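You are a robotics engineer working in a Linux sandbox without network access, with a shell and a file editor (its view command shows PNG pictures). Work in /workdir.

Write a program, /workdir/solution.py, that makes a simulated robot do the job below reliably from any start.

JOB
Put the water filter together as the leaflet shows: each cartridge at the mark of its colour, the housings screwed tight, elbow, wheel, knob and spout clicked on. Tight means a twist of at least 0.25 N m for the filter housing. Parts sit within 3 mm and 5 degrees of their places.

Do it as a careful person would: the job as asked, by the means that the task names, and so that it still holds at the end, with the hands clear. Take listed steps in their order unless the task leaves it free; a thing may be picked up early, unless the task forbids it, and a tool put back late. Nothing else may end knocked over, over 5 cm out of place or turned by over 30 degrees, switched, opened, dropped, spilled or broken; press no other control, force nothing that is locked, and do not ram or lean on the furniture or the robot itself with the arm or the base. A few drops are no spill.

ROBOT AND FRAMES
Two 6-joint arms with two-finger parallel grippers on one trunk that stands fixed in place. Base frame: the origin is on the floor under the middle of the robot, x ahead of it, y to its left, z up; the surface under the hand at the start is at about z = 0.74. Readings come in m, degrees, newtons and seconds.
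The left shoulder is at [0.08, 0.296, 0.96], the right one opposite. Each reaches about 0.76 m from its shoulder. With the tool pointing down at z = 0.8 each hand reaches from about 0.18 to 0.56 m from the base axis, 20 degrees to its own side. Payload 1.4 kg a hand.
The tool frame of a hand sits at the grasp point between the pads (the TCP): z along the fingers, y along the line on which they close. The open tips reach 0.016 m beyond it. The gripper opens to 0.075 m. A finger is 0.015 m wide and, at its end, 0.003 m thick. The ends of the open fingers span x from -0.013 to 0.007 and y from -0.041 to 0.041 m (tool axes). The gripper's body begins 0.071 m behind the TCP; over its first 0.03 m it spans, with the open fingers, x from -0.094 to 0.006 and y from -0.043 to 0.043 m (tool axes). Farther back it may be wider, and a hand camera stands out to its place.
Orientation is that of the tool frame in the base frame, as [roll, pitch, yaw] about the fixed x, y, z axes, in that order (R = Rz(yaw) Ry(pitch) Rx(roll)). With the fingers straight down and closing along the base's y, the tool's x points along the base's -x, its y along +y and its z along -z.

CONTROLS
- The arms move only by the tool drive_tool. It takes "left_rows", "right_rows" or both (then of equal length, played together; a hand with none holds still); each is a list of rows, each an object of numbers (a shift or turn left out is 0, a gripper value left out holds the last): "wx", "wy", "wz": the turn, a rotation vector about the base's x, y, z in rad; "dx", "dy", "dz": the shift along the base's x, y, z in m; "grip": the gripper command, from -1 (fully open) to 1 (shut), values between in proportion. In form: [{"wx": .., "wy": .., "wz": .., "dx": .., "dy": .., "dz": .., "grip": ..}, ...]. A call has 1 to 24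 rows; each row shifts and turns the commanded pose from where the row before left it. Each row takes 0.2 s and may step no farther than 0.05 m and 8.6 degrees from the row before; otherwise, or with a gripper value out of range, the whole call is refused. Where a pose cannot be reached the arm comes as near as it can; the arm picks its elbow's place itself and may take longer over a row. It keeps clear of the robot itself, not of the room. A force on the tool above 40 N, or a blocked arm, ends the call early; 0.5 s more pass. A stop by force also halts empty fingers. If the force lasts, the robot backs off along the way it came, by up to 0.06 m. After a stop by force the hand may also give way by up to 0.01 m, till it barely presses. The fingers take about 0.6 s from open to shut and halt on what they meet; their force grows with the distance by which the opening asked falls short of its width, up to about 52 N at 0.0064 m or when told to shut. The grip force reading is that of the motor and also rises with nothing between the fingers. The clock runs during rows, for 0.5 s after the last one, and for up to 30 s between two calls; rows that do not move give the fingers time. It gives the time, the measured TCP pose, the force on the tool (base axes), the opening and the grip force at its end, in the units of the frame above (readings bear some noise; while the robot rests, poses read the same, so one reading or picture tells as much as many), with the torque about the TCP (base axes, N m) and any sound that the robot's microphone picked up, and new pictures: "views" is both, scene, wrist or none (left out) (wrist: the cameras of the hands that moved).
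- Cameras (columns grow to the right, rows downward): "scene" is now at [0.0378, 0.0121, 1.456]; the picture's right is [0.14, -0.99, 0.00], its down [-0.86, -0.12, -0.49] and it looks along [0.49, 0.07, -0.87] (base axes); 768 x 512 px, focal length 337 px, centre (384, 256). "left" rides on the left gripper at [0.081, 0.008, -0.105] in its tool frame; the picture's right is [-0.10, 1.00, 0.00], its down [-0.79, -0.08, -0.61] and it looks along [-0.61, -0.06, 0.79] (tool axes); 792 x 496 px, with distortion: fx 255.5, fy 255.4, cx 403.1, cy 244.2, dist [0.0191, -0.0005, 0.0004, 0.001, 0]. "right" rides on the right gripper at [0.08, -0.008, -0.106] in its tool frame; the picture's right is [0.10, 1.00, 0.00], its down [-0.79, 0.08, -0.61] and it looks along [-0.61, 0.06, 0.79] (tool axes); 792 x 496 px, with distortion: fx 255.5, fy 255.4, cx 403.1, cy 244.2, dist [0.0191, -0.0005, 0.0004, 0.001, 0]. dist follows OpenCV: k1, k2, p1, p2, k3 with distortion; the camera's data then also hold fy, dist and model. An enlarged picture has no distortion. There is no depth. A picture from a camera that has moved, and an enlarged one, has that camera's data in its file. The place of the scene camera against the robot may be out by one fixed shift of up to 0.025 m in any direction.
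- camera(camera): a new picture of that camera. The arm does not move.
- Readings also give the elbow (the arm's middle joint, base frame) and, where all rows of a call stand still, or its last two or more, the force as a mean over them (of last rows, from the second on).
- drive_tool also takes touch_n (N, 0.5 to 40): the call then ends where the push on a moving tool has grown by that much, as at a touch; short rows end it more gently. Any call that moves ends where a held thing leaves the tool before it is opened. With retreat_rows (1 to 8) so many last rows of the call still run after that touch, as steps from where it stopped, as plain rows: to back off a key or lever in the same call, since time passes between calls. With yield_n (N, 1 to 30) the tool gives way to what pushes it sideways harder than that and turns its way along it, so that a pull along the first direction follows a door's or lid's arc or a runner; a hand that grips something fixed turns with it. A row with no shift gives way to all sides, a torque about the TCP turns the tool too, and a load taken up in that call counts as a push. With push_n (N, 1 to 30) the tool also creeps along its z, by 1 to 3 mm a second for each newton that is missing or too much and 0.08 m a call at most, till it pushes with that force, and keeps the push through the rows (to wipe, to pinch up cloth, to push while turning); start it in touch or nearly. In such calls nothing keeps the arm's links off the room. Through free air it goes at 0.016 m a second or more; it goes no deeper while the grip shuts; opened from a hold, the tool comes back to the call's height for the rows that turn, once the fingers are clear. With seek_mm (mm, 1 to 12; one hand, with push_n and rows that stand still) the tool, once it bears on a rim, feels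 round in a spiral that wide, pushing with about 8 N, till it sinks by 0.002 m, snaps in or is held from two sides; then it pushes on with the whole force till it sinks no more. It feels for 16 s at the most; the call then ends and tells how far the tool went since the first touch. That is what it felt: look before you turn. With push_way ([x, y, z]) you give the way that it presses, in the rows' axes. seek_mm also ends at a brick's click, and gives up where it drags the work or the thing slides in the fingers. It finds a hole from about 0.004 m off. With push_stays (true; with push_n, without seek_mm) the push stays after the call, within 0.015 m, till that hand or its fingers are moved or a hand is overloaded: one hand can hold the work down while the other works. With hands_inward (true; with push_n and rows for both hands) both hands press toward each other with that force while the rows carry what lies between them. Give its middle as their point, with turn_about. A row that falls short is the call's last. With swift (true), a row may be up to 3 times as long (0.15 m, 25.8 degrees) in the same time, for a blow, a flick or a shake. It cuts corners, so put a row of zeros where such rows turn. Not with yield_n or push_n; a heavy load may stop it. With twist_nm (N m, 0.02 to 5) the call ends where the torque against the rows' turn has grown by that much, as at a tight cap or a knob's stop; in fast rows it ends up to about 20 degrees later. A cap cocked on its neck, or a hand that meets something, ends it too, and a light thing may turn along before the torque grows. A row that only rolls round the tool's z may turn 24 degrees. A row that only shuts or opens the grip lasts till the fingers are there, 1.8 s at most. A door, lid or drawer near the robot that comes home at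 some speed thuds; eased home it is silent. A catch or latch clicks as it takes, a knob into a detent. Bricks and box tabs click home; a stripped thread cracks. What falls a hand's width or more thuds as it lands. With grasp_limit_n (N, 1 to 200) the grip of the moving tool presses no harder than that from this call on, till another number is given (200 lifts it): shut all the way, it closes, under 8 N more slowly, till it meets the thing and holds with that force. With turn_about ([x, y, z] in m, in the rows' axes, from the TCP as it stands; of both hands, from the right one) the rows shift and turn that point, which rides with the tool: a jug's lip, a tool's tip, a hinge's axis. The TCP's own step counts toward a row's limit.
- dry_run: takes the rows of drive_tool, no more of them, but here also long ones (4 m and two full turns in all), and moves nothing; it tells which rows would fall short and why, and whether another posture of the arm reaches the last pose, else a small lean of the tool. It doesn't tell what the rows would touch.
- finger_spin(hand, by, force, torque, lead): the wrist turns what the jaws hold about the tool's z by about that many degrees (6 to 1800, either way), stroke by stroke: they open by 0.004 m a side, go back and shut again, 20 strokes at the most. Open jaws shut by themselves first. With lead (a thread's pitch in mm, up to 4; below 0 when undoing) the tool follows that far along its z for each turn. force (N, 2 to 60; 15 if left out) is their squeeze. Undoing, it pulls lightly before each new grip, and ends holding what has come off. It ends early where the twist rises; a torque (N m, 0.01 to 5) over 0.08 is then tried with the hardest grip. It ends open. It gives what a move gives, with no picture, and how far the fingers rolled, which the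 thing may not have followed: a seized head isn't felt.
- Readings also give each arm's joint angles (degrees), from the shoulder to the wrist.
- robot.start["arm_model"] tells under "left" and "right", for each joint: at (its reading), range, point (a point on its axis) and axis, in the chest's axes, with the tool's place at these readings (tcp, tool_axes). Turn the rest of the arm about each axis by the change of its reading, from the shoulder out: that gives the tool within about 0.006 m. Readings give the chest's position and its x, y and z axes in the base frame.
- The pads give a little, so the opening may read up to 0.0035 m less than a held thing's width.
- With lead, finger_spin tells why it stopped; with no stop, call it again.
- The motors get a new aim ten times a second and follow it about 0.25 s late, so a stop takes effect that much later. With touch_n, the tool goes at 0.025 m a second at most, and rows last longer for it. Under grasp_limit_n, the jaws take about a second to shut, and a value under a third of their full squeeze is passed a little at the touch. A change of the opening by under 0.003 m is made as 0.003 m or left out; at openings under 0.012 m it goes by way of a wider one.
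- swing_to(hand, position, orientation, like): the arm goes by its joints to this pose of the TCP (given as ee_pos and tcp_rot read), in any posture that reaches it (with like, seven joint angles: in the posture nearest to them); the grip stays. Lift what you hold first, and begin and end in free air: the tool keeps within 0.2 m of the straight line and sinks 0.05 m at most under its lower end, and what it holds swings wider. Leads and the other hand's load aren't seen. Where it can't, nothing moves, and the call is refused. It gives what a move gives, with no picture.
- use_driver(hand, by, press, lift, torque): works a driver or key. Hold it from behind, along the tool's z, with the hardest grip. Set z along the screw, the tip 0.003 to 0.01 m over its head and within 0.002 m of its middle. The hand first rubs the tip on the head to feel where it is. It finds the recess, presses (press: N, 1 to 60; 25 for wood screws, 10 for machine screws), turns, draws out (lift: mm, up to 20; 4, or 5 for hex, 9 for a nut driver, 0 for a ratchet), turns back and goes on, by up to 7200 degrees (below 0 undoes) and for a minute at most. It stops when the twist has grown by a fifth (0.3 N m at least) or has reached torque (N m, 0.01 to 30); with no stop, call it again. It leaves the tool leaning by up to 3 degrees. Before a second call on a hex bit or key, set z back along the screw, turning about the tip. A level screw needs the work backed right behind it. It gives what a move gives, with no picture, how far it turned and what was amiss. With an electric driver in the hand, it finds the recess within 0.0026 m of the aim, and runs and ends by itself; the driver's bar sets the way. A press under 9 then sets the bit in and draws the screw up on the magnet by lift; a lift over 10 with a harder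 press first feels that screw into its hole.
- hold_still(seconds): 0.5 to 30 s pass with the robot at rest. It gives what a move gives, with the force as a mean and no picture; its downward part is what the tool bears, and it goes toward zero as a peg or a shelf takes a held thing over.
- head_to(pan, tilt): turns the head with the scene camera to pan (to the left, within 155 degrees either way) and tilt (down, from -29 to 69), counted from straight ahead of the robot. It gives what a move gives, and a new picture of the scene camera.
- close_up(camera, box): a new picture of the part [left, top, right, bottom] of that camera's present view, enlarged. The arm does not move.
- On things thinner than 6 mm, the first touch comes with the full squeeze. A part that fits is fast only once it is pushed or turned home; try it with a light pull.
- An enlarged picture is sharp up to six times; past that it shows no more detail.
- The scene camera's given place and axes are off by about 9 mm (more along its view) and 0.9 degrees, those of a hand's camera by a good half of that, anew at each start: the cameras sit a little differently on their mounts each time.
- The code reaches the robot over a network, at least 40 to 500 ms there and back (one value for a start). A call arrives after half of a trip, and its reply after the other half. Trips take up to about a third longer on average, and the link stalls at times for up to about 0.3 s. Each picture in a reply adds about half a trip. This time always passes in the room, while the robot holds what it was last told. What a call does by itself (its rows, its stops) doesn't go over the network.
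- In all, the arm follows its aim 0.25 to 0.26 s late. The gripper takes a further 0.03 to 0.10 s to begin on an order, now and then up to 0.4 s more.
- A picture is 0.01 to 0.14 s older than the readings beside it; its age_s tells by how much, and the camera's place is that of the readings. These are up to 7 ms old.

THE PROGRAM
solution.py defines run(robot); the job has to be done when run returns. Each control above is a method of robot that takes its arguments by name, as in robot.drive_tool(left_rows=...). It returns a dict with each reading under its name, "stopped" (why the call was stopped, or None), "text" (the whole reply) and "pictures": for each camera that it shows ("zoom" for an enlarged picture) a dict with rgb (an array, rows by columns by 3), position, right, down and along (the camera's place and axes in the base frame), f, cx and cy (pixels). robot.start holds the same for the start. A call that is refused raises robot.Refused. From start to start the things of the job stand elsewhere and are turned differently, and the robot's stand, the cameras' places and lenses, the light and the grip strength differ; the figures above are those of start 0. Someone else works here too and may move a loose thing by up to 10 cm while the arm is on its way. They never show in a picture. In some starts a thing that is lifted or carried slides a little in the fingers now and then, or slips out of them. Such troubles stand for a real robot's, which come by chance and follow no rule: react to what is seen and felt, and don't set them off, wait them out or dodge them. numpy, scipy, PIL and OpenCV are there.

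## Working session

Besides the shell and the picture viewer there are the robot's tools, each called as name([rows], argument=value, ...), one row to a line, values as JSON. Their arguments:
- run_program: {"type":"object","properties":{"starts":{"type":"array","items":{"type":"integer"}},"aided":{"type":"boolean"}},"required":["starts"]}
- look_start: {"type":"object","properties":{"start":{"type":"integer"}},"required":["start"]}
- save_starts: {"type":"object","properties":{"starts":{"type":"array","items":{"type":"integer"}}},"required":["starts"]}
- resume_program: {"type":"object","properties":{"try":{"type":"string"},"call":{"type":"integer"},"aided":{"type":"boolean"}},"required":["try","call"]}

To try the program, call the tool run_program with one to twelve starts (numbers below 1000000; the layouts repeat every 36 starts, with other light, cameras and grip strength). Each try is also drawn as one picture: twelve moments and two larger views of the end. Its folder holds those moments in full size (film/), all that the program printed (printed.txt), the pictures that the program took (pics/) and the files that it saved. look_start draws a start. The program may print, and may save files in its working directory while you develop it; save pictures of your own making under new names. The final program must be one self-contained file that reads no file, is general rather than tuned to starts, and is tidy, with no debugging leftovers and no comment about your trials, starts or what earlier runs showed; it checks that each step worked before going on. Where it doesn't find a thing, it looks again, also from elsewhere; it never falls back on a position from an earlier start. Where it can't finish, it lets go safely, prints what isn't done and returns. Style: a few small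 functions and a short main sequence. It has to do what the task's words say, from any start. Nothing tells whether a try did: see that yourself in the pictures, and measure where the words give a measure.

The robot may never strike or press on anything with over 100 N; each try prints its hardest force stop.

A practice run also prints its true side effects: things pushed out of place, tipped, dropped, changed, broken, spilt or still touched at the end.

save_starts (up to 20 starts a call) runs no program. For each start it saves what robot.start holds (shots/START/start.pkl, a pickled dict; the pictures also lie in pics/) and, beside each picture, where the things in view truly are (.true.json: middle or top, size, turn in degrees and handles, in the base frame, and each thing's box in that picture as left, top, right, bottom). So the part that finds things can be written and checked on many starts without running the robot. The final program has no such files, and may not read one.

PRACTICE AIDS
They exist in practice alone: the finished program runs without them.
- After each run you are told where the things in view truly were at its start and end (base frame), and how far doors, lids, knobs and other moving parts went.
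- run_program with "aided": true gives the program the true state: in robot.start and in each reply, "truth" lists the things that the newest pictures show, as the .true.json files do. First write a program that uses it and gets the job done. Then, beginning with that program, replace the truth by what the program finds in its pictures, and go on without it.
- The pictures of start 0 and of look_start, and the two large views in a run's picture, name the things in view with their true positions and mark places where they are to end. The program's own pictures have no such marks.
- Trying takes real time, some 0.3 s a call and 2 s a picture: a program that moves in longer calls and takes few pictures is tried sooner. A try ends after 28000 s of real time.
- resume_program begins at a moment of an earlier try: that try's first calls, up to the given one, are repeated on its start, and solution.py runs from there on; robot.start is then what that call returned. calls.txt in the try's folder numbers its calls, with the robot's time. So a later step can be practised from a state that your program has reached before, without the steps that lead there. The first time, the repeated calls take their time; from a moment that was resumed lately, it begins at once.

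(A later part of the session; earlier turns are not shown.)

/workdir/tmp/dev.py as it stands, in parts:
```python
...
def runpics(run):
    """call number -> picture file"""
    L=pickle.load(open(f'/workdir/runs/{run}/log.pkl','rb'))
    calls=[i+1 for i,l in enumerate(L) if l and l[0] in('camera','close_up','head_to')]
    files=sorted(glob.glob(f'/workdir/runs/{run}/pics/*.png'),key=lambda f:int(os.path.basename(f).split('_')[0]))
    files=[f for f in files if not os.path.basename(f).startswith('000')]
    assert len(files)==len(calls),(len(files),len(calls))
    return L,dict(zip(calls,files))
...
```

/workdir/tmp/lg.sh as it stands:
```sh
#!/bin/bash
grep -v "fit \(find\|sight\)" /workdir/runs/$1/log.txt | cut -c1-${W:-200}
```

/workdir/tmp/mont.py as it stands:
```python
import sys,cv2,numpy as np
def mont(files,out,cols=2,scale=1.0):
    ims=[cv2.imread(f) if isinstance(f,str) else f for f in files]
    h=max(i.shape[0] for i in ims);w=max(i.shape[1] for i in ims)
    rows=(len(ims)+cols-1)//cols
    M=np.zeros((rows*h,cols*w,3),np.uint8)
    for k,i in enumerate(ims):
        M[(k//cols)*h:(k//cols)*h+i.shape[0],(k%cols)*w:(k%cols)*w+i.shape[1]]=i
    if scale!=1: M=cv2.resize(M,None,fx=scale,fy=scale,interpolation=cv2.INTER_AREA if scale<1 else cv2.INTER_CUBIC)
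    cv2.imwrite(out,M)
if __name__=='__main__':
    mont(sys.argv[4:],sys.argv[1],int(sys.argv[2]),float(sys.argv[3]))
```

```bash
cd /workdir && for s in 217 222 223 225 216 220; do W=165 tmp/lg.sh 030_start$s | sed -n '/STEP 9/,/STEP 10/p' | grep "take\|bring\|look_in_hand\|fit look elbow\|grip"; echo; done; ls runs/030_start223 | grep -i "elbow" | head -20
```

```text
[875 1382s] take elbow left h-62 l-29 [ 7.25  0.   25.  ]
[879 1394s]   fit look elbow share 0.93 n 137 at [370.33 417.66 750.96] step [-2.04  0.79  0.45] [ 0.   -0.08 -0.17] sd [0.09 0.1  0.9 ]
[881 1397s]   fit look elbow share 0.86 n 134 at [370.88 417.54 751.07] step [ 0.49 -0.12  0.14] [-0.1  -0.1  -0.19] sd [0.09 0.09 0.74]
[886 1404s] gripped elbow 32.599999999999994 err [ 1.55 -1.38  0.15]
[889 1409s] bring True h8 l61 [ 0.61 -0.05  0.77]
[894 1418s]   fit look_in_hand elbow share 0.86 n 110 at [609.09 -52.53 815.76] step [-0.07 -0.25 -0.64] [-0.35 -0.44  0.03] sd [0.63 0.15 0.11]
[894 1418s]   fit look_in_hand elbow share 0.95 n 126 at [607.9  -52.72 815.51] step [-0.47 -0.33 -0.89] [-0.61  1.47  0.13] sd [0.84 0.18 0.1 ]

[828 1089s] take elbow left h-18 l14 [ 0.  0. 17.]
[834 1115s]   fit look elbow share 0.74 n 127 at [581.52 285.09 749.74] step [ 0.15 -2.23  0.05] [-0.05  0.03 -0.08] sd [0.5  0.22 0.84]
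[836 1118s]   fit look elbow share 0.78 n 124 at [581.75 285.32 749.52] step [ 0.22  0.24 -0.21] [ 0.02 -0.02  0.01] sd [0.48 0.22 0.58]
[838 1121s] gripped elbow 33.2 err [-0.33  0.13 -0.34]
[841 1125s] bring False h0 l15 [0.39 0.34 0.75]
[843 1128s]   fit look_in_hand elbow share 0.88 n 106 at [393.47 341.21 777.1 ] step [ 0.24 -0.09 -0.34] [0.03 0.46 0.16] sd [0.6  0.12 0.52]
[843 1128s]   fit look_in_hand elbow share 0.89 n 103 at [393.28 341.15 777.36] step [ 0.06 -0.16 -0.1 ] [0.03 3.35 0.17] sd [0.73 0.1  0.62]
[859 1143s]   fit look elbow share 0.76 n 129 at [391.67 343.06 749.29] step [-0.54 -0.21 -0.2 ] [ 0.02 -0.02  0.01] sd [0.58 0.14 0.78]
[859 1143s] take elbow left h90 l-28 [ 7.25  0.   25.  ]
[862 1150s]   fit look elbow share 0.86 n 137 at [391.1  340.96 750.22] step [-0.54 -2.11  0.92] [ 0.04  0.09 -0.11] sd [0.07 0.09 0.87]
[864 1152s]   fit look elbow share 0.91 n 137 at [391.44 340.32 750.52] step [ 0.44 -0.69  0.3 ] [ 0.02  0.07 -0.36] sd [0.07 0.09 0.7 ]
[866 1156s] gripped elbow 32.599999999999994 err [ 0.24  0.13 -1.07]
[869 1160s] bring True h-5 l62 [ 0.53 -0.16  0.78]
[874 1170s]   fit look_in_hand elbow share 0.94 n 110 at [ 525.7  -158.03  818.3 ] step [ 0.02 -0.24  0.  ] [-0.01  0.05  0.03] sd [0.59 0.12 0.09]
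[874 1170s]   fit look_in_hand elbow share 0.95 n 110 at [ 525.65 -158.03  818.29] step [ 0.01 -0.25 -0.01] [0.03 0.11 0.09] sd [0.78 0.15 0.11]

[810 1080s] take elbow right h85 l30 [ 0.  0. 17.]
[813 1096s]   fit look elbow share 0.80 n 135 at [395.15 169.85 749.74] step [-0.92  0.88  0.07] [ 0.07 -0.16  0.07] sd [0.08 0.75 0.74]
[815 1098s]   fit look elbow share 0.78 n 137 at [394.45 170.1  749.95] step [-0.64  0.35  0.29] [ 0.03 -0.3   0.36] sd [0.07 0.65 0.46]
[818 1103s] gripped elbow 33.300000000000004 err [-1.5  -1.36 -0.47]
[821 1107s] bring False h-0 l30 [ 0.49 -0.28  0.75]
[824 1114s]   fit look_in_hand elbow share 0.69 n 122 at [ 484.85 -280.05  778.67] step [-0.15 -0.17  0.14] [ 0.28 -0.36 -0.29] sd [0.67 0.14 0.35]
[824 1114s]   fit look_in_hand elbow share 0.92 n 118 at [ 486.15 -280.04  778.28] step [ 1.18 -0.16 -0.3 ] [ 0.65 -3.73  0.06] sd [0.77 0.18 0.4 ]
[841 1132s]   fit look elbow share 0.77 n 137 at [ 488.33 -284.39  749.46] step [-1.1  -0.3  -0.01] [-0.11 -0.    0.9 ] sd [0.66 0.09 0.71]
[841 1132s] take elbow right h-89 l-28 [ 7.25  0.   25.  ]
[844 1139s]   fit look elbow share 0.76 n 141 at [ 487.09 -283.74  750.33] step [-1.09  0.59  0.87] [-0.02 -0.07  0.53] sd [0.07 0.1  0.89]
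[846 1141s]   fit look elbow share 0.81 n 135 at [ 487.09 -281.88  750.67] step [0.02 1.85 0.33] [ 0.   -0.08  0.04] sd [0.08 0.08 0.7 ]
[849 1146s] gripped elbow 32.4 err [ 0.7  -0.69  0.02]
[852 1150s] bring True h-2 l62 [ 0.53 -0.19  0.78]
[857 1158s]   fit look_in_hand elbow share 0.96 n 111 at [ 532.99 -193.52  816.32] step [ 0.    0.17 -0.28] [ 0.67 -0.15  0.12] sd [0.62 0.1  0.08]
[857 1158s]   fit look_in_hand elbow share 0.99 n 111 at [ 533.22 -193.49  816.36] step [ 0.09  0.14 -0.26] [ 0.8  -0.57  0.3 ] sd [0.81 0.1  0.11]

[808 1033s] take elbow left h-20 l-1 [ 0.  0. 17.]
[813 1057s]   fit look elbow share 0.96 n 130 at [417.97 451.85 750.18] step [ 0.65 -0.81  0.54] [0.1  0.07 0.56] sd [0.31 0.15 0.86]
[815 1059s]   fit look elbow share 0.86 n 131 at [417.76 452.   750.65] step [-0.19  0.13  0.52] [ 0.18 -0.01 -0.12] sd [0.32 0.16 0.65]
[820 1065s] gripped elbow 33.300000000000004 err [-0.21 -0.04  1.38]
[823 1069s] bring False h30 l0 [0.34 0.42 0.75]
[825 1072s]   fit look_in_hand elbow share 0.83 n 105 at [342.84 422.26 775.88] step [ 0.41  0.41 -0.15] [-0.46  0.29  0.42] sd [0.4  0.21 0.6 ]
[825 1072s]   fit look_in_hand elbow share 0.93 n 106 at [342.18 422.06 776.9 ] step [-0.15  0.29  1.14] [-1.37  3.82 -0.24] sd [0.48 0.26 0.75]
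[841 1088s]   fit look elbow share 0.81 n 129 at [340.31 421.44 750.58] step [1.49 0.64 1.09] [0.01 0.06 0.7 ] sd [0.37 0.21 0.8 ]
[841 1088s] take elbow left h121 l-35 [ 7.25  0.   25.  ]
[844 1094s]   fit look elbow share 0.86 n 141 at [339.55 420.04 751.4 ] step [-0.76 -1.39  0.81] [-0.05  0.15  0.01] sd [0.1  0.14 0.9 ]
[846 1096s]   fit look elbow share 0.85 n 140 at [340.31 418.9  751.89] step [ 0.78 -1.14  0.49] [-0.01  0.14 -0.08] sd [0.09 0.1  0.71]
[848 1100s] gripped elbow 32.5 err [-0.47 -0.54 -0.65]
[851 1104s] bring True h-16 l55 [ 0.47 -0.04  0.78]
[856 1113s]   fit look_in_hand elbow share 0.98 n 116 at [471.35 -35.03 816.5 ] step [-0.11  0.26  0.03] [-0.16 -0.16  0.15] sd [0.57 0.19 0.08]
[856 1113s]   fit look_in_hand elbow share 0.99 n 120 at [473.19 -35.55 816.76] step [-0.44  0.35  0.19] [-1.54 -5.02  0.28] sd [0.83 0.27 0.09]

[880 1330s] take elbow left h90 l0 [ 0.  0. 17.]
[883 1345s]   fit look elbow share 0.84 n 146 at [381.19 429.77 749.64] step [ 0.03 -0.75  0.05] [-0.01 -0.03  1.06] sd [0.08 0.32 0.82]
[885 1348s]   fit look elbow share 0.92 n 141 at [381.27 429.99 749.81] step [0.04 0.13 0.18] [ 0.03 -0.03 -0.33] sd [0.08 0.34 0.6 ]
[888 1353s] gripped elbow 33.4 err [ 0.05  0.27 -0.36]
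[891 1358s] bring False h-30 l-0 [0.37 0.01 0.75]
[894 1366s]   fit look_in_hand elbow share 0.88 n 123 at [376.86  11.75 779.82] step [ 0.5  -0.42  0.88] [ 0.02 -0.24 -0.5 ] sd [0.3  0.26 0.54]
[894 1366s]   fit look_in_hand elbow share 0.95 n 121 at [376.98  11.7  779.58] step [ 0.76 -0.55  0.78] [-3.02 -4.57  0.16] sd [0.3  0.29 0.56]
[911 1385s]   fit look elbow share 0.79 n 140 at [375.96   7.33 750.33] step [ 0.43 -2.18  0.86] [-0.1   0.05 -0.78] sd [0.28 0.22 0.77]
[911 1385s] take elbow right h59 l48 [ 7.25  0.   25.  ]
[917 1403s]   fit look elbow share 0.76 n 110 at [373.05   4.4  750.16] step [-2.6  -3.35 -0.22] [ 0.01 -0.18  1.65] sd [0.67 1.18 0.76]
[919 1405s]   fit look elbow share 0.72 n 79 at [372.31   4.41 749.66] step [-0.64 -0.12 -0.54] [ 0.02 -0.13  0.51] sd [0.51 1.01 0.39]
[921 1410s] gripped elbow 32.4 err [-0.01  0.36 -0.04]
[924 1414s] bring False h-60 l-42 [ 0.35 -0.16  0.74]
[927 1423s]   fit look_in_hand elbow share 0.56 n 86 at [ 353.93 -164.35  768.26] step [-0.48 -0.24 -0.11] [-0.37  0.09  0.22] sd [0.14 0.23 0.84]
[927 1423s]   fit look_in_hand elbow share 0.92 n 78 at [ 352.91 -160.9   763.3 ] step [-0.24  0.76 -5.12] [5.44 3.05 1.  ] sd [0.15 0.23 1.42]
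[941 1441s]   fit look elbow share 0.76 n 101 at [ 355.41 -167.35  740.12] step [ 1.51 -4.52  0.12] [0.2  0.11 0.21] sd [0.16 0.17 1.08]
[941 1441s] take elbow left h-60 l30 [ 7.25  0.   25.  ]
[946 1457s]   fit look elbow share 0.89 n 123 at [ 357.07 -170.21  740.25] step [ 1.64 -2.86  0.13] [0.18 0.04 0.58] sd [0.42 0.76 0.82]
[948 1460s]   fit look elbow share 0.91 n 127 at [ 357.12 -170.13  740.13] step [ 0.05  0.07 -0.11] [0.06 0.01 0.  ] sd [0.34 0.63 0.48]
[952 1466s] gripped elbow 32.199999999999996 err [-0.33  0.11  0.97]
[955 1470s] bring True h-13 l30 [0.59 0.32 0.77]
[960 1479s]   fit look_in_hand elbow share 0.96 n 108 at [588.28 316.24 822.09] step [-0.53 -0.08  0.15] [-0.39  0.35 -0.22] sd [0.67 0.21 0.31]
[960 1479s]   fit look_in_hand elbow share 0.96 n 109 at [587.53 316.46 822.36] step [-1.11  0.09  0.42] [-0.24  0.81 -0.05] sd [1.06 0.29 0.49]

[930 1244s] take elbow left h-48 l49 [ 7.25  0.   25.  ]
[934 1264s]   fit look elbow share 0.74 n 116 at [346.47 263.59 750.02] step [-0.66  1.84  0.35] [-0.17  0.06  0.3 ] sd [0.8  0.99 0.69]
[936 1268s]   fit look elbow share 0.68 n 111 at [346.9  263.16 750.58] step [ 0.21 -0.51  0.54] [-0.12  0.19  0.76] sd [0.65 0.79 0.31]
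[938 1272s] gripped elbow 32.5 err [-0.59 -0.35  0.21]
[941 1277s] bring False h-60 l-42 [0.27 0.46 0.74]
[944 1285s]   fit look_in_hand elbow share 0.69 n 87 at [273.97 455.07 765.36] step [-0.01 -0.34 -0.29] [0.15 0.25 0.34] sd [0.17 0.14 0.81]
[944 1285s]   fit look_in_hand elbow share 0.95 n 81 at [272.98 457.39 763.97] step [-0.26  0.34 -1.7 ] [4.44 2.12 1.83] sd [0.18 0.15 1.23]
[958 1300s]   fit look elbow share 0.92 n 103 at [272.32 454.44 740.69] step [-0.64 -1.9   0.67] [-0.    0.14  3.26] sd [0.16 0.14 0.96]
[958 1300s] take elbow left h33 l-15 [ 2.  0. 24.]
[961 1307s]   fit look elbow share 0.81 n 104 at [272.43 454.3  741.09] step [ 0.17 -0.11  0.37] [-0.04  0.24  0.1 ] sd [0.23 0.13 1.  ]
[963 1309s]   fit look elbow share 0.93 n 107 at [272.87 454.99 741.55] step [0.43 0.71 0.45] [-0.    0.06  0.24] sd [0.25 0.13 0.77]
[965 1312s] gripped elbow 17.9 err [ 0.14 -0.34  0.62]
[968 1316s] bring True h87 l-15 [0.52 0.33 0.77]
[972 1320s]   fit look_in_hand elbow share 0.91 n 77 at [516.63 336.52 816.23] step [ 0.11 -0.04 -0.03] [-0.45  0.18 -0.31] sd [0.15 0.37 0.65]
[972 1320s]   fit look_in_hand elbow share 0.92 n 76 at [516.65 336.56 815.81] step [ 0.19  0.31 -0.48] [-1.2   0.31 -0.24] sd [0.21 0.55 0.96]

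f0813_look_elbow.jpg
f0815_look_elbow.jpg
f0824_look_in_hand_elbow.jpg
f0841_look_elbow.jpg
f0844_look_elbow.jpg
f0846_look_elbow.jpg
f0857_look_in_hand_elbow.jpg
```

```bash
cd /workdir && cat > tmp/t64.py <<'E'
exec(open('tmp/dev.py').read())
ims=[]
for run,calls in (('030_start223',(855,857)),('030_start225',(854,856))):
    L,P=runpics(run)
    for n in calls:
        im=cv2.imread(P[n]);ims.append(cv2.resize(im,(792,496)))
cv2.imwrite('tmp/m.png',np.vstack([np.hstack(ims[:2]),np.hstack(ims[2:])]))
E
python tmp/t64.py
```

```text
(no output)
```

View /workdir/tmp/m.png

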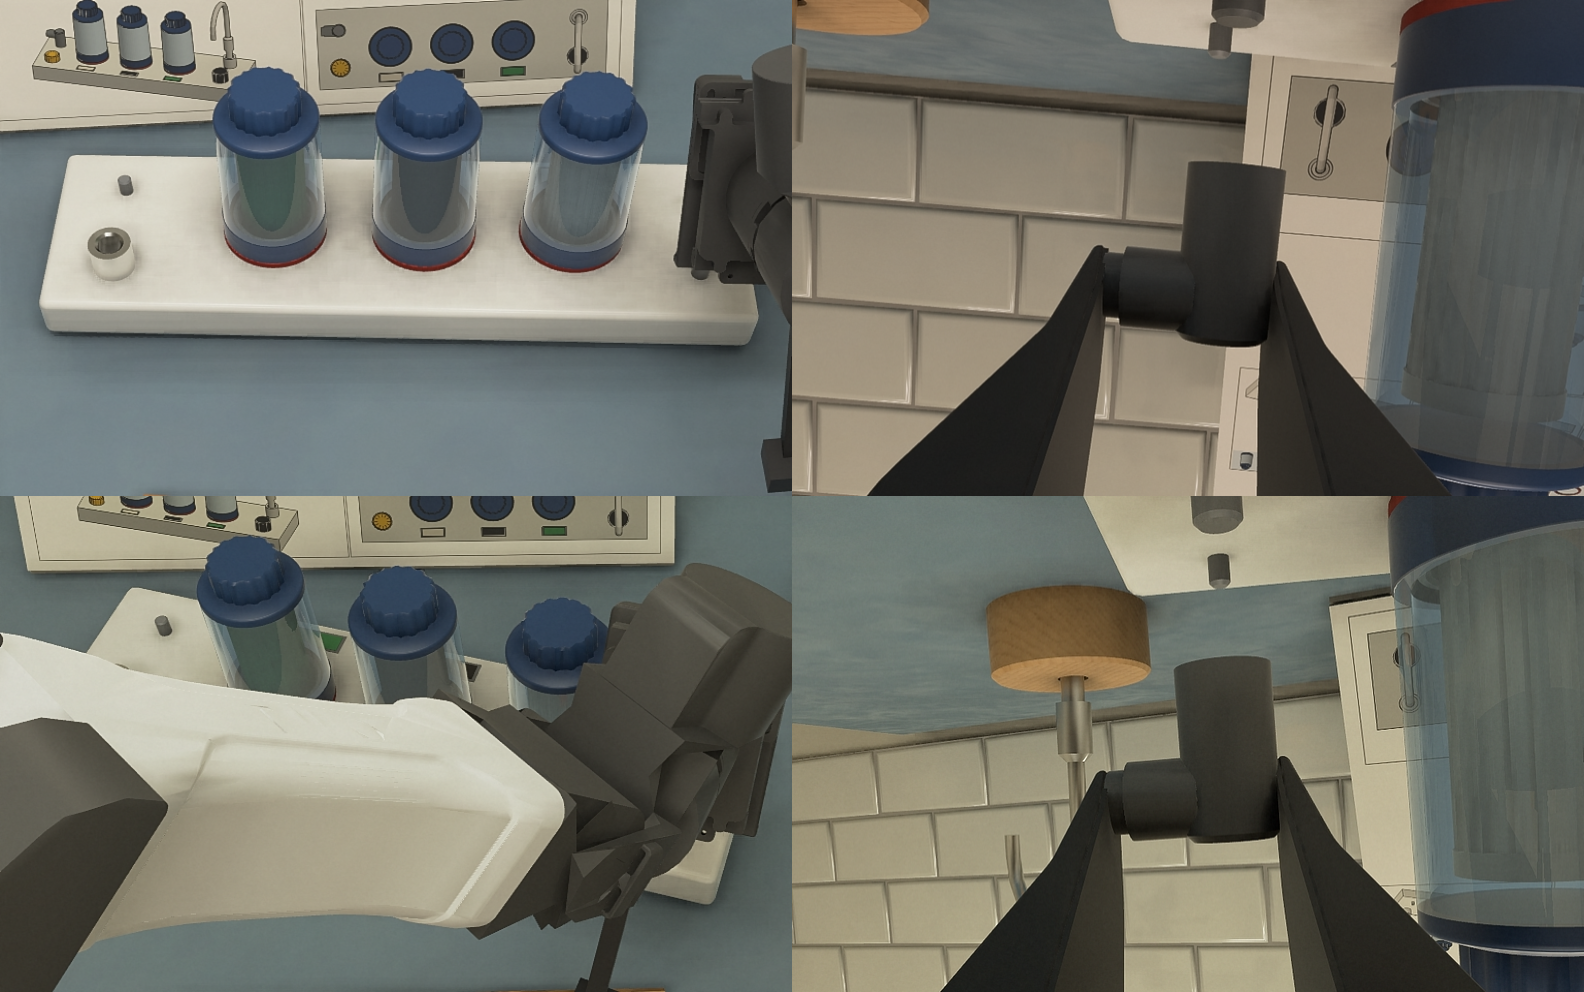

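```bash
cd /workdir && wc -l src/*.py && cat src/job.py
```

```text
  190 src/arm.py
  171 src/geom.py
  380 src/job.py
  211 src/parts.py
  216 src/plan.py
  190 src/survey.py
  333 src/vision.py
  255 src/work.py
 1946 total


# ---------------------------------------------------------------- keeping track of things

CLUTTER = Shape(box((150, 900), (-800, 800), (0, 920))), np.eye(4)
GAZE = 0, 53


def unknown(cell):
    return [thing for thing in cell.things if thing.local is None]


def clear_view(cell):
    for arm in cell.arms:
        if arm.held is None:
            park(arm, CLUTTER)


def survey(cell):
    """Finds the things whose places are not known: with the head turned three ways, and then with the hands."""
    for gaze in (GAZE, (22, 50), (-22, 50)):
        if unknown(cell):
            cell.head.turn(*gaze)
            view = cell.head.whole()
            cell.outline = table_top(view) if cell.outline is None else cell.outline
        for thing in unknown(cell):
            cell.find(thing, cell.head, view)
            if thing is cell.base and thing.local is not None and not cell.head.level_known:
                thing.put(cell.head.level(thing.X))
                view = cell.head.whole()
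                cell.outline = table_top(view)
    cell.head.turn(*GAZE)
    for arm, (y, heading) in itertools.product(cell.arms, ((0.55, -0.3), (0.12, 0.2))):
        if unknown(cell) and arm.sightings and arm.held is None:
            travel(arm, pose(tool_axes(heading * SIDE[arm.name], 0.25), (0.36, y * SIDE[arm.name], 1.0)), CLUTTER)
            view = arm.whole()
            for thing in unknown(cell):
                cell.find(thing, arm, view)
            park(arm, CLUTTER)


def strayed(thing):
    """Whether the head's camera shows that a loose thing has gone. One that has only shifted is followed."""
    cell = thing.cell
    if thing.local is None or thing.fast or thing is cell.leaflet or isinstance(thing.carrier, Arm):
        return False
    for shifts, yaw in [(3, 3)] + [(35, 10), (3, 3)] * (thing is cell.base):
        view = cell.head.zoom(apply(thing.X, thing.kind.corners), 0.01 + 3 * shifts * MM)
        fit = cell.fit(thing, thing.X, [view], doubt((shifts, shifts, 3 if thing.carrier else 1), (0.5, 0.5, yaw)))
        if merit(fit) > 0.55 and norm(apply(fit.X - thing.X, thing.kind.middle)) + 0.1 * angle_between(fit.X[:3, 0], thing.X[:3, 0]) > 4 * MM:
            say('shifted', thing.kind.name, (fit.X - thing.X)[:3, 3] / MM)
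            thing.put(fit.X, thing.carrier)
        if fit.count < 25 or shifts == 3 and fit.share > (0.7 if thing is cell.base else 0.45):
            return False
    return True


def review(cell, *wanted):
    """Checks that the loose things are where they were, and looks for those that have gone or are wanted."""
    gone = [thing for thing in cell.things if strayed(thing)]
    if gone or any(thing.local is None for thing in wanted):
        clear_view(cell)
        former = {thing: (thing.local, thing.carrier) for thing in gone if strayed(thing)}
        say('gone', [thing.kind.name for thing in gone], [thing.kind.name for thing in former], [thing.kind.name for thing in unknown(cell)])
        for thing in former:
            thing.forget()
        survey(cell)
        for thing, (local, carrier) in former.items():
            if thing.local is None:
                thing.local, thing.carrier = local, carrier
            elif thing is cell.base and local[:3, 0] @ thing.X[:3, 0] < 0:
                thing.put(thing.X @ pose(rz(math.pi)))
    for thing in wanted:
        if thing.local is None:
            raise Setback(f"the {thing.kind.name} is nowhere to be seen")


def calibrate(arm):
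    """Learns where the fingers are in the hand's camera, and where that camera truly is as the arm moves."""
    cell = arm.cell
    clear_view(cell)
    review(cell, cell.base)
    X, T, arm.sightings = cell.base.X, arm.tool(), []
    view = arm.zoom(apply(T, lattice((-0.03, 0.005), (-0.055, 0.055), (-0.03, 0.016))), 0.015)
    view = View(view.picture, inv(T) @ view.T)
    fit = Fit(finger_shape(arm.width / MM), np.eye(4), [view], np.zeros(3), doubt(5, 0.4))
    if fit.share > 0.6:
        arm.sight(fit, np.eye(4), view.T, doubt(0.2, 1), True)
    marks = apply(X, lattice((-0.17, -0.1, -0.015, 0.07, 0.16), (-0.04, 0.03), DECK * MM))
    stops = lookouts(arm, marks, 8, cell.chance)
    for i in range(len(stops)):
        travel(arm, arm.tool(stops.pop(0 if i == 0 else norm(stops - arm.q).argmin())))
        view = arm.zoom(marks, 0.04)
        spread = doubt(*[(14, 3), (14, 3), (10, 2.5), (7, 1.5), (5, 1)][min(len(arm.sightings), 4)])
        fit = Fit(BASE.shape, X, [view.behind(cell.bodies(cell.base))], view.eye + 0.12 * view.T[:3, 2], spread)
        if fit.share > 0.6:
            arm.sight(fit, X, view.T, doubt(0.4, 0.1))
    park(arm)
    if len(arm.sightings) < 5 or strayed(cell.base) or (cell.base.X != X).any():
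        raise Setback(f"the {arm.name} arm could not be calibrated on the base")


def read_marks(cell):
    """Puts the cartridges in the order of the marks of their colours."""
    marks = np.array([lattice((x - 8, x, x + 8), -46, DECK) for x in NECKS]) * MM
    view = cell.head.zoom(apply(cell.base.X, marks.reshape(-1, 3)), 0.04)
    mark, deck = [np.median(sample(view.log, view.pixels(apply(cell.base.X, marks + (x, 0, 0)))), 1) for x in (0, 0.035)]
    tint = (mark - deck) @ TINT + WHITE
    say('marks', tint.round(2).tolist())
    cell.cartridges = min(itertools.permutations(cell.cartridges), key=lambda order: norm(tint - [c.kind.colour for c in order]).sum())


def back_off(arm, empty):
    """Lifts a hand clear of its work; to empty it, puts down on the table what it still holds."""
    if arm.held is not None:
        arm.jaws(0)
        listen(arm, arm.held)
        if not grips_it(arm, arm.way):
            arm.held.forget()
            arm.held = None
        elif arm.held.fast:
            let_go(arm, arm.cell.base)
    if arm.held is None and arm.squeeze > 5:
        arm.jaws(arm.width + 0.012)
    for _ in range(5):
        T = raised(arm.tool(), 0.025)
        if clearance(arm, arm.q[None], arm.width, obstacles(arm), load_of(arm))[0] > 0.025 or margin(arm.joints(T)) < 0:
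            break
        arm.glide(T)
    if empty and arm.held is not None:
        set_down(arm, Plan(arm.held, arm.held.seat, 0.02).bring(arm, aside=True)[1])


def stand_back(cell, empty=True):
    for arm in cell.arms:
        back_off(arm, empty)
    clear_view(cell)


def persist(cell, task, *args):
    """Does a task, backing off and starting anew after each setback, for a number of times."""
    for left in range(6, -1, -1):
        try:
            if left < 6:
                stand_back(cell, empty=left % 2 == 0)
            return task(*args)
        except (Setback, cell.robot.Refused, ValueError, cv2.error) as trouble:
            say('SETBACK', repr(trouble), [f.name for f in traceback.extract_tb(trouble.__traceback__)])
            snap_whole(*cell.arms, cell.head)
            if not left:
                raise Setback(trouble)


# ---------------------------------------------------------------- the leaflet's steps

PITCH, TIGHT = 3 * MM, 0.4


def inspect(arm, ring, seat):
    """Sees how a ring has landed round its neck: flat, on the rim, or hanging from it."""
    base, ring.local = arm.cell.base, raised(seat, 0.008)
    look_at_base(arm, seat)
    view = close_view(arm, ring)
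    guesses = [seat, raised(seat, 0.016), *seat @ pose(rz(circle(6))) @ shift(0, 0, 9) @ pose(rx(14 * DEG))]
    fit = max((arm.cell.fit(ring, base.X @ X, [view], doubt(2, 4)) for X in guesses), key=merit)
    report(fit, 'inspect')
    if fit.share < 0.5:
        raise Setback("the ring is not round its neck")
    ring.put(fit.X, base)
    state(arm, ring, seat, 'inspected')
    ring.fast = (ring.local - seat)[2, 3] < 3 * MM and ring.local[2, 2] > math.cos(4.5 * DEG)


def push_down(ring, seat):
    """Pushes a ring down its neck with two fingertips, one of them on its high side; gives the arm."""
    ring.local = seat @ pose(rz(bearing(ring.local[:3, 2]) + math.pi / 2))
    arm, way = best_hold(ring, PRESSES[RING], spin=False)
    say('push down', arm.name, desc(ring.X @ way.T))
    park(arm.cell.other(arm))
    travel(arm, raised(ring.X @ way.T, 0.045))
    arm.jaws(way.opening)
    look_at_base(arm, seat)
    T = ring.X @ way.T
    arm.settle(raised(T, 0.02), way.pad, vertical=0.3)
    snap(arm, ring.middle, 'push', 0.05)
    arm.glide(raised(T, -0.002), 0.1, free=False, touch_n=10)
    say('pushed', (arm.tool() - T)[:3, 3] / MM, arm.force)
    snap(arm, ring.middle, 'pushed', 0.05)
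    arm.glide(raised(T, 0.025))
    arm.glide(above(T, 0.09))
    return arm


def lay(ring, seat):
    """Lets a ring drop over its neck from just above it, and pushes it down if it hangs."""
    if ring.carrier is not ring.cell.base:
        arm, over = fetch(ring, raised(seat, 0.02), 0.004)
        hover(arm, over, 0)
        let_go(arm, ring.cell.base)
        inspect(arm, ring, seat)
    for _ in range(3):
        if not ring.fast:
            inspect(push_down(ring, seat), ring, seat)
    if not ring.fast:
        raise Setback("the ring hangs on its neck")
    ring.local = seat


def stand(housing, seat):
    """Lowers a housing over its cartridge till it rests on the thread."""
    base = housing.cell.base
    arm, resting = fetch(housing, raised(seat, 0.0125), 0.08)
    hover(arm, resting, 0.084)
    if arm.glide(holding_at(arm, base.X @ resting, 0.03), touch_n=15):
        raise Setback("the housing has met something on its way down")
    line_up(arm, resting, 0.024)
    descend(arm, base.X @ resting, 0.008)
    if coax(arm, base.X @ resting) > 0.011:
        raise Setback("the housing does not go down to its neck")
    let_go(arm, base)
    housing.local = resting


def turn_down(arm, housing, way, angle, pace):
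    """One stroke at a housing's cap; gives the twist with which it has ended."""
    def turned():
        return bearing((inv(housing.X) @ arm.tool() @ inv(way.T))[:3, 0])

    shut(arm, housing, way)
    resists = wind(arm, housing, way, 0, angle, pace, 3, twist_nm=0.3)
    say('   turned %.0f' % (turned() / DEG), 'torque %.2f' % twist(arm, housing), resists, step_between(housing.X @ pose(rz(turned())) @ way.T, arm.tool(), apply(arm.tool(), way.pad)) / np.repeat((MM, DEG), 3), arm.force, arm.torque)
    at = turned()
    for _ in range(8 if resists else 0):
        if twist(arm, housing) < 1.25 * TIGHT and at > angle - 8 * DEG:
            wind(arm, housing, way, at, at - 2.5 * DEG, 0.3, 3)
            at -= 2.5 * DEG
            say('   step %.1f %.1f' % (at / DEG, turned() / DEG), 'torque %.2f' % twist(arm, housing), arm.force, arm.torque)
    reached = twist(arm, housing)
    arm.press(arm.tool(), way.pad, np.zeros(3))
    arm.jaws(way.opening)
    wind(arm, housing, way, turned(), 0, 1)
    return reached


def screw(housing, seat):
    """Stands a housing on its neck and turns it by its cap, stroke by stroke, till it is down and tight."""
    if housing.carrier is not housing.cell.base:
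        stand(housing, seat)
    housing.local = raised(seat, (housing.local - seat)[2, 3])
    arm, way, angle = stroke(housing, HANDLES[HOUSING], -120 * DEG)
    say('stroke', arm.name, desc(housing.X @ way.T), angle / DEG)
    approach(arm, housing, way)
    tight = False
    for count in range(int(-6 * 360 * DEG / angle)):
        if count % 3 == 0 or tight:
            height = measure(arm, housing, seat)[2]
        housing.local = raised(seat, max(height, 4 * MM))
        if tight:
            break
        arm.settle(housing.X @ way.T, way.pad, 2 * MM, 2)
        tight = turn_down(arm, housing, way, angle, 1 if height > 6.5 * MM else 0.5) >= TIGHT
        height += PITCH * angle / (2 * math.pi)
    withdraw(arm, way)
    housing.fast = tight and height < 6.5 * MM
    if not housing.fast:
        raise Setback("the housing is not screwed down")


def swivel(spout, seat):
    """Turns the spout, loose in its socket, till it points the right way."""
    def yaw():
        return bearing((inv(seat) @ spout.local)[:3, 0])

    for _ in range(6):
        angles = swivels(spout, seat)
        nearest = angles[(np.abs(wrap(angles - yaw())) + 0.01 * np.abs(angles)).argmin()]
        wrong = nearest + wrap(yaw() - nearest)
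        spout.local = seat @ pose(rz(wrong))
        if abs(wrong) < 12 * DEG:
            return
        arm, way, angle = stroke(spout, HANDLES[SPOUT], -wrong)
        say('swivel', wrong / DEG, arm.name, desc(spout.X @ way.T), way.at / MM, angle / DEG)
        approach(arm, spout, way)
        shut(arm, spout, way)
        spout.local = seat @ pose(rz(yaw()))
        wind(arm, spout, way, 0, angle, 0.5)
        spout.local = spout.local @ pose(rz(angle))
        withdraw(arm, way)
        measure(arm, spout, seat, 6)
    raise Setback("the spout does not turn")


def take_again(thing, seat):
    """Grips a part that stands loosely on its seat so that it can be pressed, and sets it straight; gives the arm."""
    if thing.kind is SPOUT:
        swivel(thing, seat)
    arm, way = best_hold(thing, PRESSES.get(thing.kind, thing.kind.grips))
    say('press grip', arm.name, desc(thing.X @ way.T))
    take(arm, thing, way)
    look_at_base(arm, seat)
    look_in_hand(arm)
    arm.glide(holding_at(arm, arm.cell.base.X @ as_turned(thing, seat)), free=False)
    return arm


def as_turned(thing, seat):
    """A seat, turned as the thing is if that is round."""
    return seat @ pose(rz(thing.kind.round * bearing((inv(thing.cell.base.X @ seat) @ thing.X)[:3, 0])))


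def plug(thing, seat, depth):
    """Puts a part on its pin or in its socket and presses it home: till it clicks, or a cartridge till it is down."""
    base, clicks = thing.cell.base, thing.kind not in CARTRIDGES
    if thing.carrier is not base:
        arm, turned = fetch(thing, seat, depth)
        insert(arm, turned, depth)
        if norm(turned - as_turned(thing, seat)).max() > 0.2 or arm.way not in PRESSES.get(thing.kind, [arm.way]):
            let_go(arm, base)
            thing.local = turned
    if thing.carrier is base:
        arm = take_again(thing, seat)
    seat = as_turned(thing, seat)
    push_home(arm, seat, 31 if clicks else 12)
    let_go(arm, base)
    listen(arm, thing)
    thing.local = seat
    if not clicks:
        off = measure(arm, thing, seat)
        thing.fast = norm(off[:2]) < 3 * MM and off[2] < 2.5 * MM and norm(off[3:5]) < 4.5 * DEG
    if not thing.fast:
        raise Setback(f"the {thing.kind.name} does not sit fast")
    thing.local = seat


def steps(cell):
    """The steps in the leaflet's order: what is done, with which part, and that part's seat on the base."""
    def leftwards(X):
        return X[1, 3]

    necks = [shift(x, 0, DECK) for x in NECKS]
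    order = sorted(range(3), key=lambda i: leftwards(cell.base.X @ necks[i]))
    rings, housings = [sorted(things, key=lambda thing: 0 if thing.local is None else leftwards(thing.X))
                       for things in (cell.rings, cell.housings)]
    return [*[(lay, ring, necks[i]) for ring, i in zip(rings, order)],
            *[(partial(plug, depth=0.024), cell.cartridges[i], necks[i]) for i in order],
            *[(screw, housing, necks[i]) for housing, i in zip(housings[::-1], order[::-1])],
            (partial(plug, depth=0.014), cell.elbow, shift(-170, 28, DECK) @ pose(rz(math.pi))),
            (partial(plug, depth=0.008), cell.wheel, shift(-170, -28, DECK)),
            (partial(plug, depth=0.012), cell.knob, shift(160, -28, DECK)),
            (partial(plug, depth=0.022), cell.spout, shift(160, 30, DECK) @ pose(rz(-math.pi / 2)))]


def mount(step, thing, seat):
    """Does one step, going on from where its part is now: on the table, in a hand or loose on its seat."""
    cell = thing.cell
    review(cell, thing)
    thing.seat = seat
    if not thing.fast and not isinstance(thing.carrier, Arm):
        off = inv(cell.base.X @ seat) @ thing.X
        seated = norm(off[:2, 3]) < 4 * MM + 0.15 * thing.kind.radius and off[2, 3] < 0.022 and off[2, 2] > 0.9
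        thing.put(thing.X, cell.base if seated else None)
    if not thing.fast:
        step(thing, seat)


def run(robot):
    cell = Cell(robot)
    try:
        for arm in cell.arms:
            persist(cell, calibrate, arm)
        persist(cell, survey, cell)
        read_marks(cell)
        for step in steps(cell):
            persist(cell, mount, *step)
    except Setback as trouble:
        print(f"Stopped: {trouble}.")
    with suppress(Setback):
        persist(cell, stand_back, cell)
    undone = [thing.kind.name for thing in cell.things if thing.kind.grips and not thing.fast]
    print("Not mounted: " + ", ".join(undone) if undone else "The water filter is put together.")
```

```bash
cd /workdir && cat src/work.py
```

```text
# ---------------------------------------------------------------- handling


def close_view(eye, thing):
    return eye.zoom(apply(thing.X, thing.kind.corners), 0.02, 0.2 * MM)


def look(arm, thing, shifts, yaw):
    """Refines a thing's pose, known to so many mm and degrees, with the hand's camera. On its seat it may lean."""
    lean, pivot = (0.7, thing.middle) if thing.carrier is None else (3, thing.X[:3, 3])
    fit = arm.cell.fit(thing, thing.X, [close_view(arm, thing)], doubt(shifts, (lean, lean, yaw)), pivot)
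    if fit.share < 0.5 and fit.count >= 25:
        raise Setback(f"the {thing.kind.name} is not where it was")
    thing.put(fit.X, thing.carrier)


def look_in_hand(arm):
    """Refines the pose of what the hand holds, which may have slid in the fingers; gives how much it has changed."""
    thing, T = arm.held, arm.tool()
    X, view, pad, axes = thing.X, close_view(arm, thing), apply(T, arm.way.pad), T[:3, :3]
    fit = arm.cell.fit(thing, T @ arm.grasp, [view], doubt((1, 0.5, 1), 1, axes), pad)
    for swing in np.radians((0, -25, 25, -50, 50)):
        guess = nudged(T @ arm.grasp, np.r_[0, 0, 0, swing * axes[:, 1]], pad)
        loose = arm.cell.fit(thing, guess, [view], doubt((6, 0.7, 6), (1.5, 12, 1.5), axes), pad)
        if merit(loose) > merit(fit) + 0.08:
            fit, arm.grasp = loose, inv(T) @ loose.X
        if fit.share > 0.6:
            break
    if fit.share < 0.45:
        raise Setback(f"the {thing.kind.name} has shifted in the fingers")
    thing.put(fit.X, arm)
    return norm(apply(fit.X - X, thing.kind.corners)).max()


def look_at_base(arm, seat):
    """Refines the base's pose with the head's camera, and then round a seat with the hand's."""
    cell, base, shares = arm.cell, arm.cell.base, []
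    base.put(raised(upright(base.X), TABLE - base.X[2, 3]))
    patch = seat[:3, 3] * (1, 1, 0) + lattice((-0.05, 0.05), (-0.04, 0.04), DECK * MM)
    for eye, points, spread in ((cell.head, BASE.corners, doubt((4, 4, 0.1), (0.05, 0.05, 1.5))), (arm, patch, doubt(1.3, 0.4))):
        fit = cell.fit(base, base.X, [eye.zoom(apply(base.X, points), 0.02)], spread, apply(base.X, seat[:3, 3]))
        if fit.count >= 40:
            shares.append(fit.share)
            base.put(fit.X if fit.share > 0.6 else base.X)
    if max(shares, default=1) < 0.6:
        raise Setback("the base is not where it was")


def approach(arm, thing, way):
    """Brings the open fingers round a thing."""
    park(arm.cell.other(arm))
    travel(arm, above(thing.X @ way.T))
    arm.jaws(way.opening)
    look(arm, thing, (5, 5, 1.2), 5)
    arm.glide(above(thing.X @ way.T, 0.03))
    look(arm, thing, (1.5, 1.5, 1), 2)
    arm.glide(thing.X @ way.T, 0.15)
    arm.settle(thing.X @ way.T, way.pad, 1.2 * MM, 3)


def grips_it(arm, way):
    return max(way.width - 4.5 * MM, 0.8 * MM) < arm.width < way.width + 3 * MM


def shut(arm, thing, way):
    arm.jaws(0)
    say('gripped', thing.kind.name, arm.width / MM, 'err', apply(inv(thing.X @ way.T) @ arm.tool(), way.pad) / MM - way.pad / MM)
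    if not grips_it(arm, way):
        arm.jaws(way.opening)
        raise Setback(f"the fingers missed the {thing.kind.name}")


def take(arm, thing, way):
    """Grips a thing, which the fingers centre between them."""
    approach(arm, thing, way)
    shut(arm, thing, way)
    thing.put(thing.X, arm)
    thing.local = pose(p=(0, -apply(thing.local, way.at)[1], 0)) @ thing.local
    arm.held, arm.way, arm.grasp, arm.heard = thing, way, thing.local, ""


def pick(thing, arm, way, T):
    thing.put(T @ inv(way.T))
    take(arm, thing, way)
    T = arm.tool()
    for height in (0.008, 0.02, 0.05):
        arm.glide(raised(T, height), 0.2)
    if not grips_it(arm, way):
        raise Setback(f"the {thing.kind.name} has slipped from the fingers")


def let_go(arm, carrier=None):
    arm.held.put(arm.held.X, carrier)
    arm.held = None
    withdraw(arm, arm.way)


def withdraw(arm, way):
    arm.jaws(np.clip(way.width + SLACK, 0.013, way.opening))
    arm.glide(above(arm.tool(), 0.07), 0.2)


def holding_at(arm, X, height=0.0):
    """The tool's pose with which the held thing is so high over pose X."""
    return raised(X, height) @ inv(arm.held.local)


def descend(arm, X, clear):
    """Lowers the held thing in short steps towards pose X till it is borne, steering it while it is higher than `clear`."""
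    forces, lag = [], 0
    for height in np.arange((arm.held.X - X)[2, 3] - 3 * MM, -0.02, -3 * MM):
        arm.glide(holding_at(arm, X, height), 0.1, free=False)
        off = (arm.held.X - X)[:3, 3]
        forces.append(arm.force[2])
        say('   down %.0f' % (height / MM), off / MM, arm.force)
        if off[2] > clear:
            lag = off[2] - height
            arm.aim = arm.joints(pose(p=0.7 * off * (1, 1, 0)) @ arm.tool(arm.aim))
        if forces[-1] > np.median(forces) + 3 or off[2] - height > lag + 5 * MM:
            break
    return off


def lean_on(arm, X, *forces):
    """Exerts one force after another with the foot of the held thing where it is, keeping it turned as pose X."""
    arm.press(holding_at(arm, pose(X[:3, :3], arm.held.X[:3, 3])), arm.held.local[:3, 3], *forces)


def coax(arm, X):
    """Works the held thing down to pose X with a light push that circles; gives how high over X it stops sinking."""
    before, height, sway = np.inf, (arm.held.X - X)[2, 3], 1.2 if arm.held.kind is SPOUT else 2.5
    while 2 * MM < height < before - MM:
        lean_on(arm, X, *(sway * rz(2 * circle(16))[..., 0] - 5 * UP), -5 * UP)
        say('   coaxed', (arm.held.X - X)[:3, 3] / MM, arm.force)
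        lean_on(arm, X, 0 * UP)
        before, height = height, (arm.held.X - X)[2, 3]
        say('   relaxed', (arm.held.X - X)[:3, 3] / MM, arm.force)
    return height


def bear_down(arm, X, force):
    """Presses the held thing down at pose X, pushing aside no more than it takes to keep the soft arm near its aim."""
    T, foot, forces = holding_at(arm, X), arm.held.local[:3, 3], force * lattice(*[np.linspace(-0.6, 0.6, 49)] * 2, -1)
    aims = arm.straining(T, foot, forces)
    excess = [norm((arm.tool(aims) - T)[:, :3, 3]) - 0.097, 0.5 * (np.abs(aims - arm.joints(T)).max(1) - 10 * DEG), -margin(aims)]
    arm.press(T, foot, forces[(norm(forces[:, :2]) + 1000 * np.clip(excess, 0, None).sum(0)).argmin()])


def set_down(arm, X):
    """Puts the held thing on the table at pose X."""
    thing = arm.held
    travel(arm, holding_at(arm, X, 0.025))
    with suppress(Setback):
        look_in_hand(arm)
    descend(arm, X, 4 * MM)
    lean_on(arm, X, 0 * UP)
    let_go(arm)
    thing.put(pose(X[:3, :3], np.r_[thing.X[:2, 3], X[2, 3]]))
    look(arm, thing, (2, 2, 1.2), 4)


def fetch(thing, seat, depth):
    """Brings a thing over its seat; gives the arm, and the seat turned as the thing is."""
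    plan = Plan(thing, seat, depth + 0.012)
    for _ in range(7):
        if not isinstance(thing.carrier, Arm):
            choice = plan.take()
            say('take', thing.kind.name, choice[0].name, desc(choice[2]), choice[1].at / MM)
            pick(thing, *choice)
        arm = thing.carrier
        final, X = plan.bring(arm)
        say('bring', final, desc(holding_at(arm, X)), X[:3, 3])
        if not final:
            set_down(arm, X)
            continue
        turned = inv(thing.cell.base.X) @ X
        travel(arm, holding_at(arm, X, depth + 0.025))
        look_at_base(arm, seat)
        if look_in_hand(arm) < 4 * MM:
            return arm, pose(rz(bearing(turned[:3, 0])), seat[:3, 3])
    raise Setback(f"the {thing.kind.name} could not be brought to its place")


def line_up(arm, seat, height):
    """Brings the held thing to a height over its seat, and sees anew where both are."""
    arm.glide(holding_at(arm, arm.cell.base.X @ seat, height))
    look_at_base(arm, seat)
    look_in_hand(arm)
    state(arm, arm.held, seat, 'lined up')


def hover(arm, seat, height):
    """Holds the held thing just over its seat, at a height."""
    line_up(arm, seat, height + 2 * MM)
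    arm.settle(holding_at(arm, arm.cell.base.X @ seat, height), arm.held.local[:3, 3], vertical=0.3)
    state(arm, arm.held, seat, 'hovers')


def insert(arm, seat, depth):
    """Lowers the held thing onto its seat. Where it stays on the rim, it tries the likeliest spot that is left."""
    def catches(aims):
        return np.exp(-(norm(spots - aims[..., None, :]) / (1.5 * MM)) ** 2)

    spots = lattice(*[np.linspace(-4, 4, 17) * MM] * 2, 0)
    odds = np.exp(-norm(spots) / MM)
    for _ in range(8):
        aside = spots[(catches(spots) @ odds).argmax()]
        X = pose(p=aside) @ arm.cell.base.X @ seat
        landed = aside + descend(arm, X, depth) * (1, 1, 0)
        if coax(arm, X) < depth / 2 and norm((arm.held.X - X)[:2, 3]) < 8 * MM:
            return
        odds *= 1 - 0.9 * catches(landed)
        line_up(arm, seat, depth + 0.022)
    raise Setback(f"the {arm.held.kind.name} does not go on")


def push_home(arm, seat, limit):
    """Presses the held thing onto its seat harder and harder, till it clicks or the force has reached the limit."""
    thing, X = arm.held, arm.cell.base.X @ seat
    for force in np.arange(7, limit + 1, 1.5):
        with suppress(Setback):
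            bear_down(arm, X, force)
        state(arm, arm.held, seat, 'press %.1f' % force)
        listen(arm, thing)
        if thing.fast or not grips_it(arm, arm.way):
            break
    bear_down(arm, X, 0.5)
    state(arm, arm.held, seat, 'relaxed')


def listen(arm, thing):
    """Notes whether a thing has last clicked on or popped off."""
    on, off, arm.heard = arm.heard.rfind("snap"), arm.heard.rfind("pop"), ""
    thing.fast = thing.fast if on == off else on > off


def measure(arm, thing, seat, yaw=1):
    """How far a thing on the base is from its seat, as a shift and a turn in the base's axes."""
    look_at_base(arm, seat)
    look(arm, thing, (1, 1, 2.5), yaw)
    state(arm, thing, seat, 'measured')
    return step_between(seat, thing.local, seat[:3, 3])


def wind(arm, thing, way, start, end, pace, down=0.0, **options):
    """Turns the hand about the axis of a thing on its seat, pressing down."""
    q = arm.joints(thing.X @ pose(rz(np.linspace(start, end, 16))) @ way.T)
    return arm.follow(q + torques(arm.name, q, -down * UP, way.pad) / STIFFNESS, pace, free=not down, **options)


def twist(arm, thing):
    """The torque with which a thing resists being turned clockwise."""
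    return (arm.torque + np.cross((arm.tool() - thing.X)[:3, 3], arm.force))[2]
```

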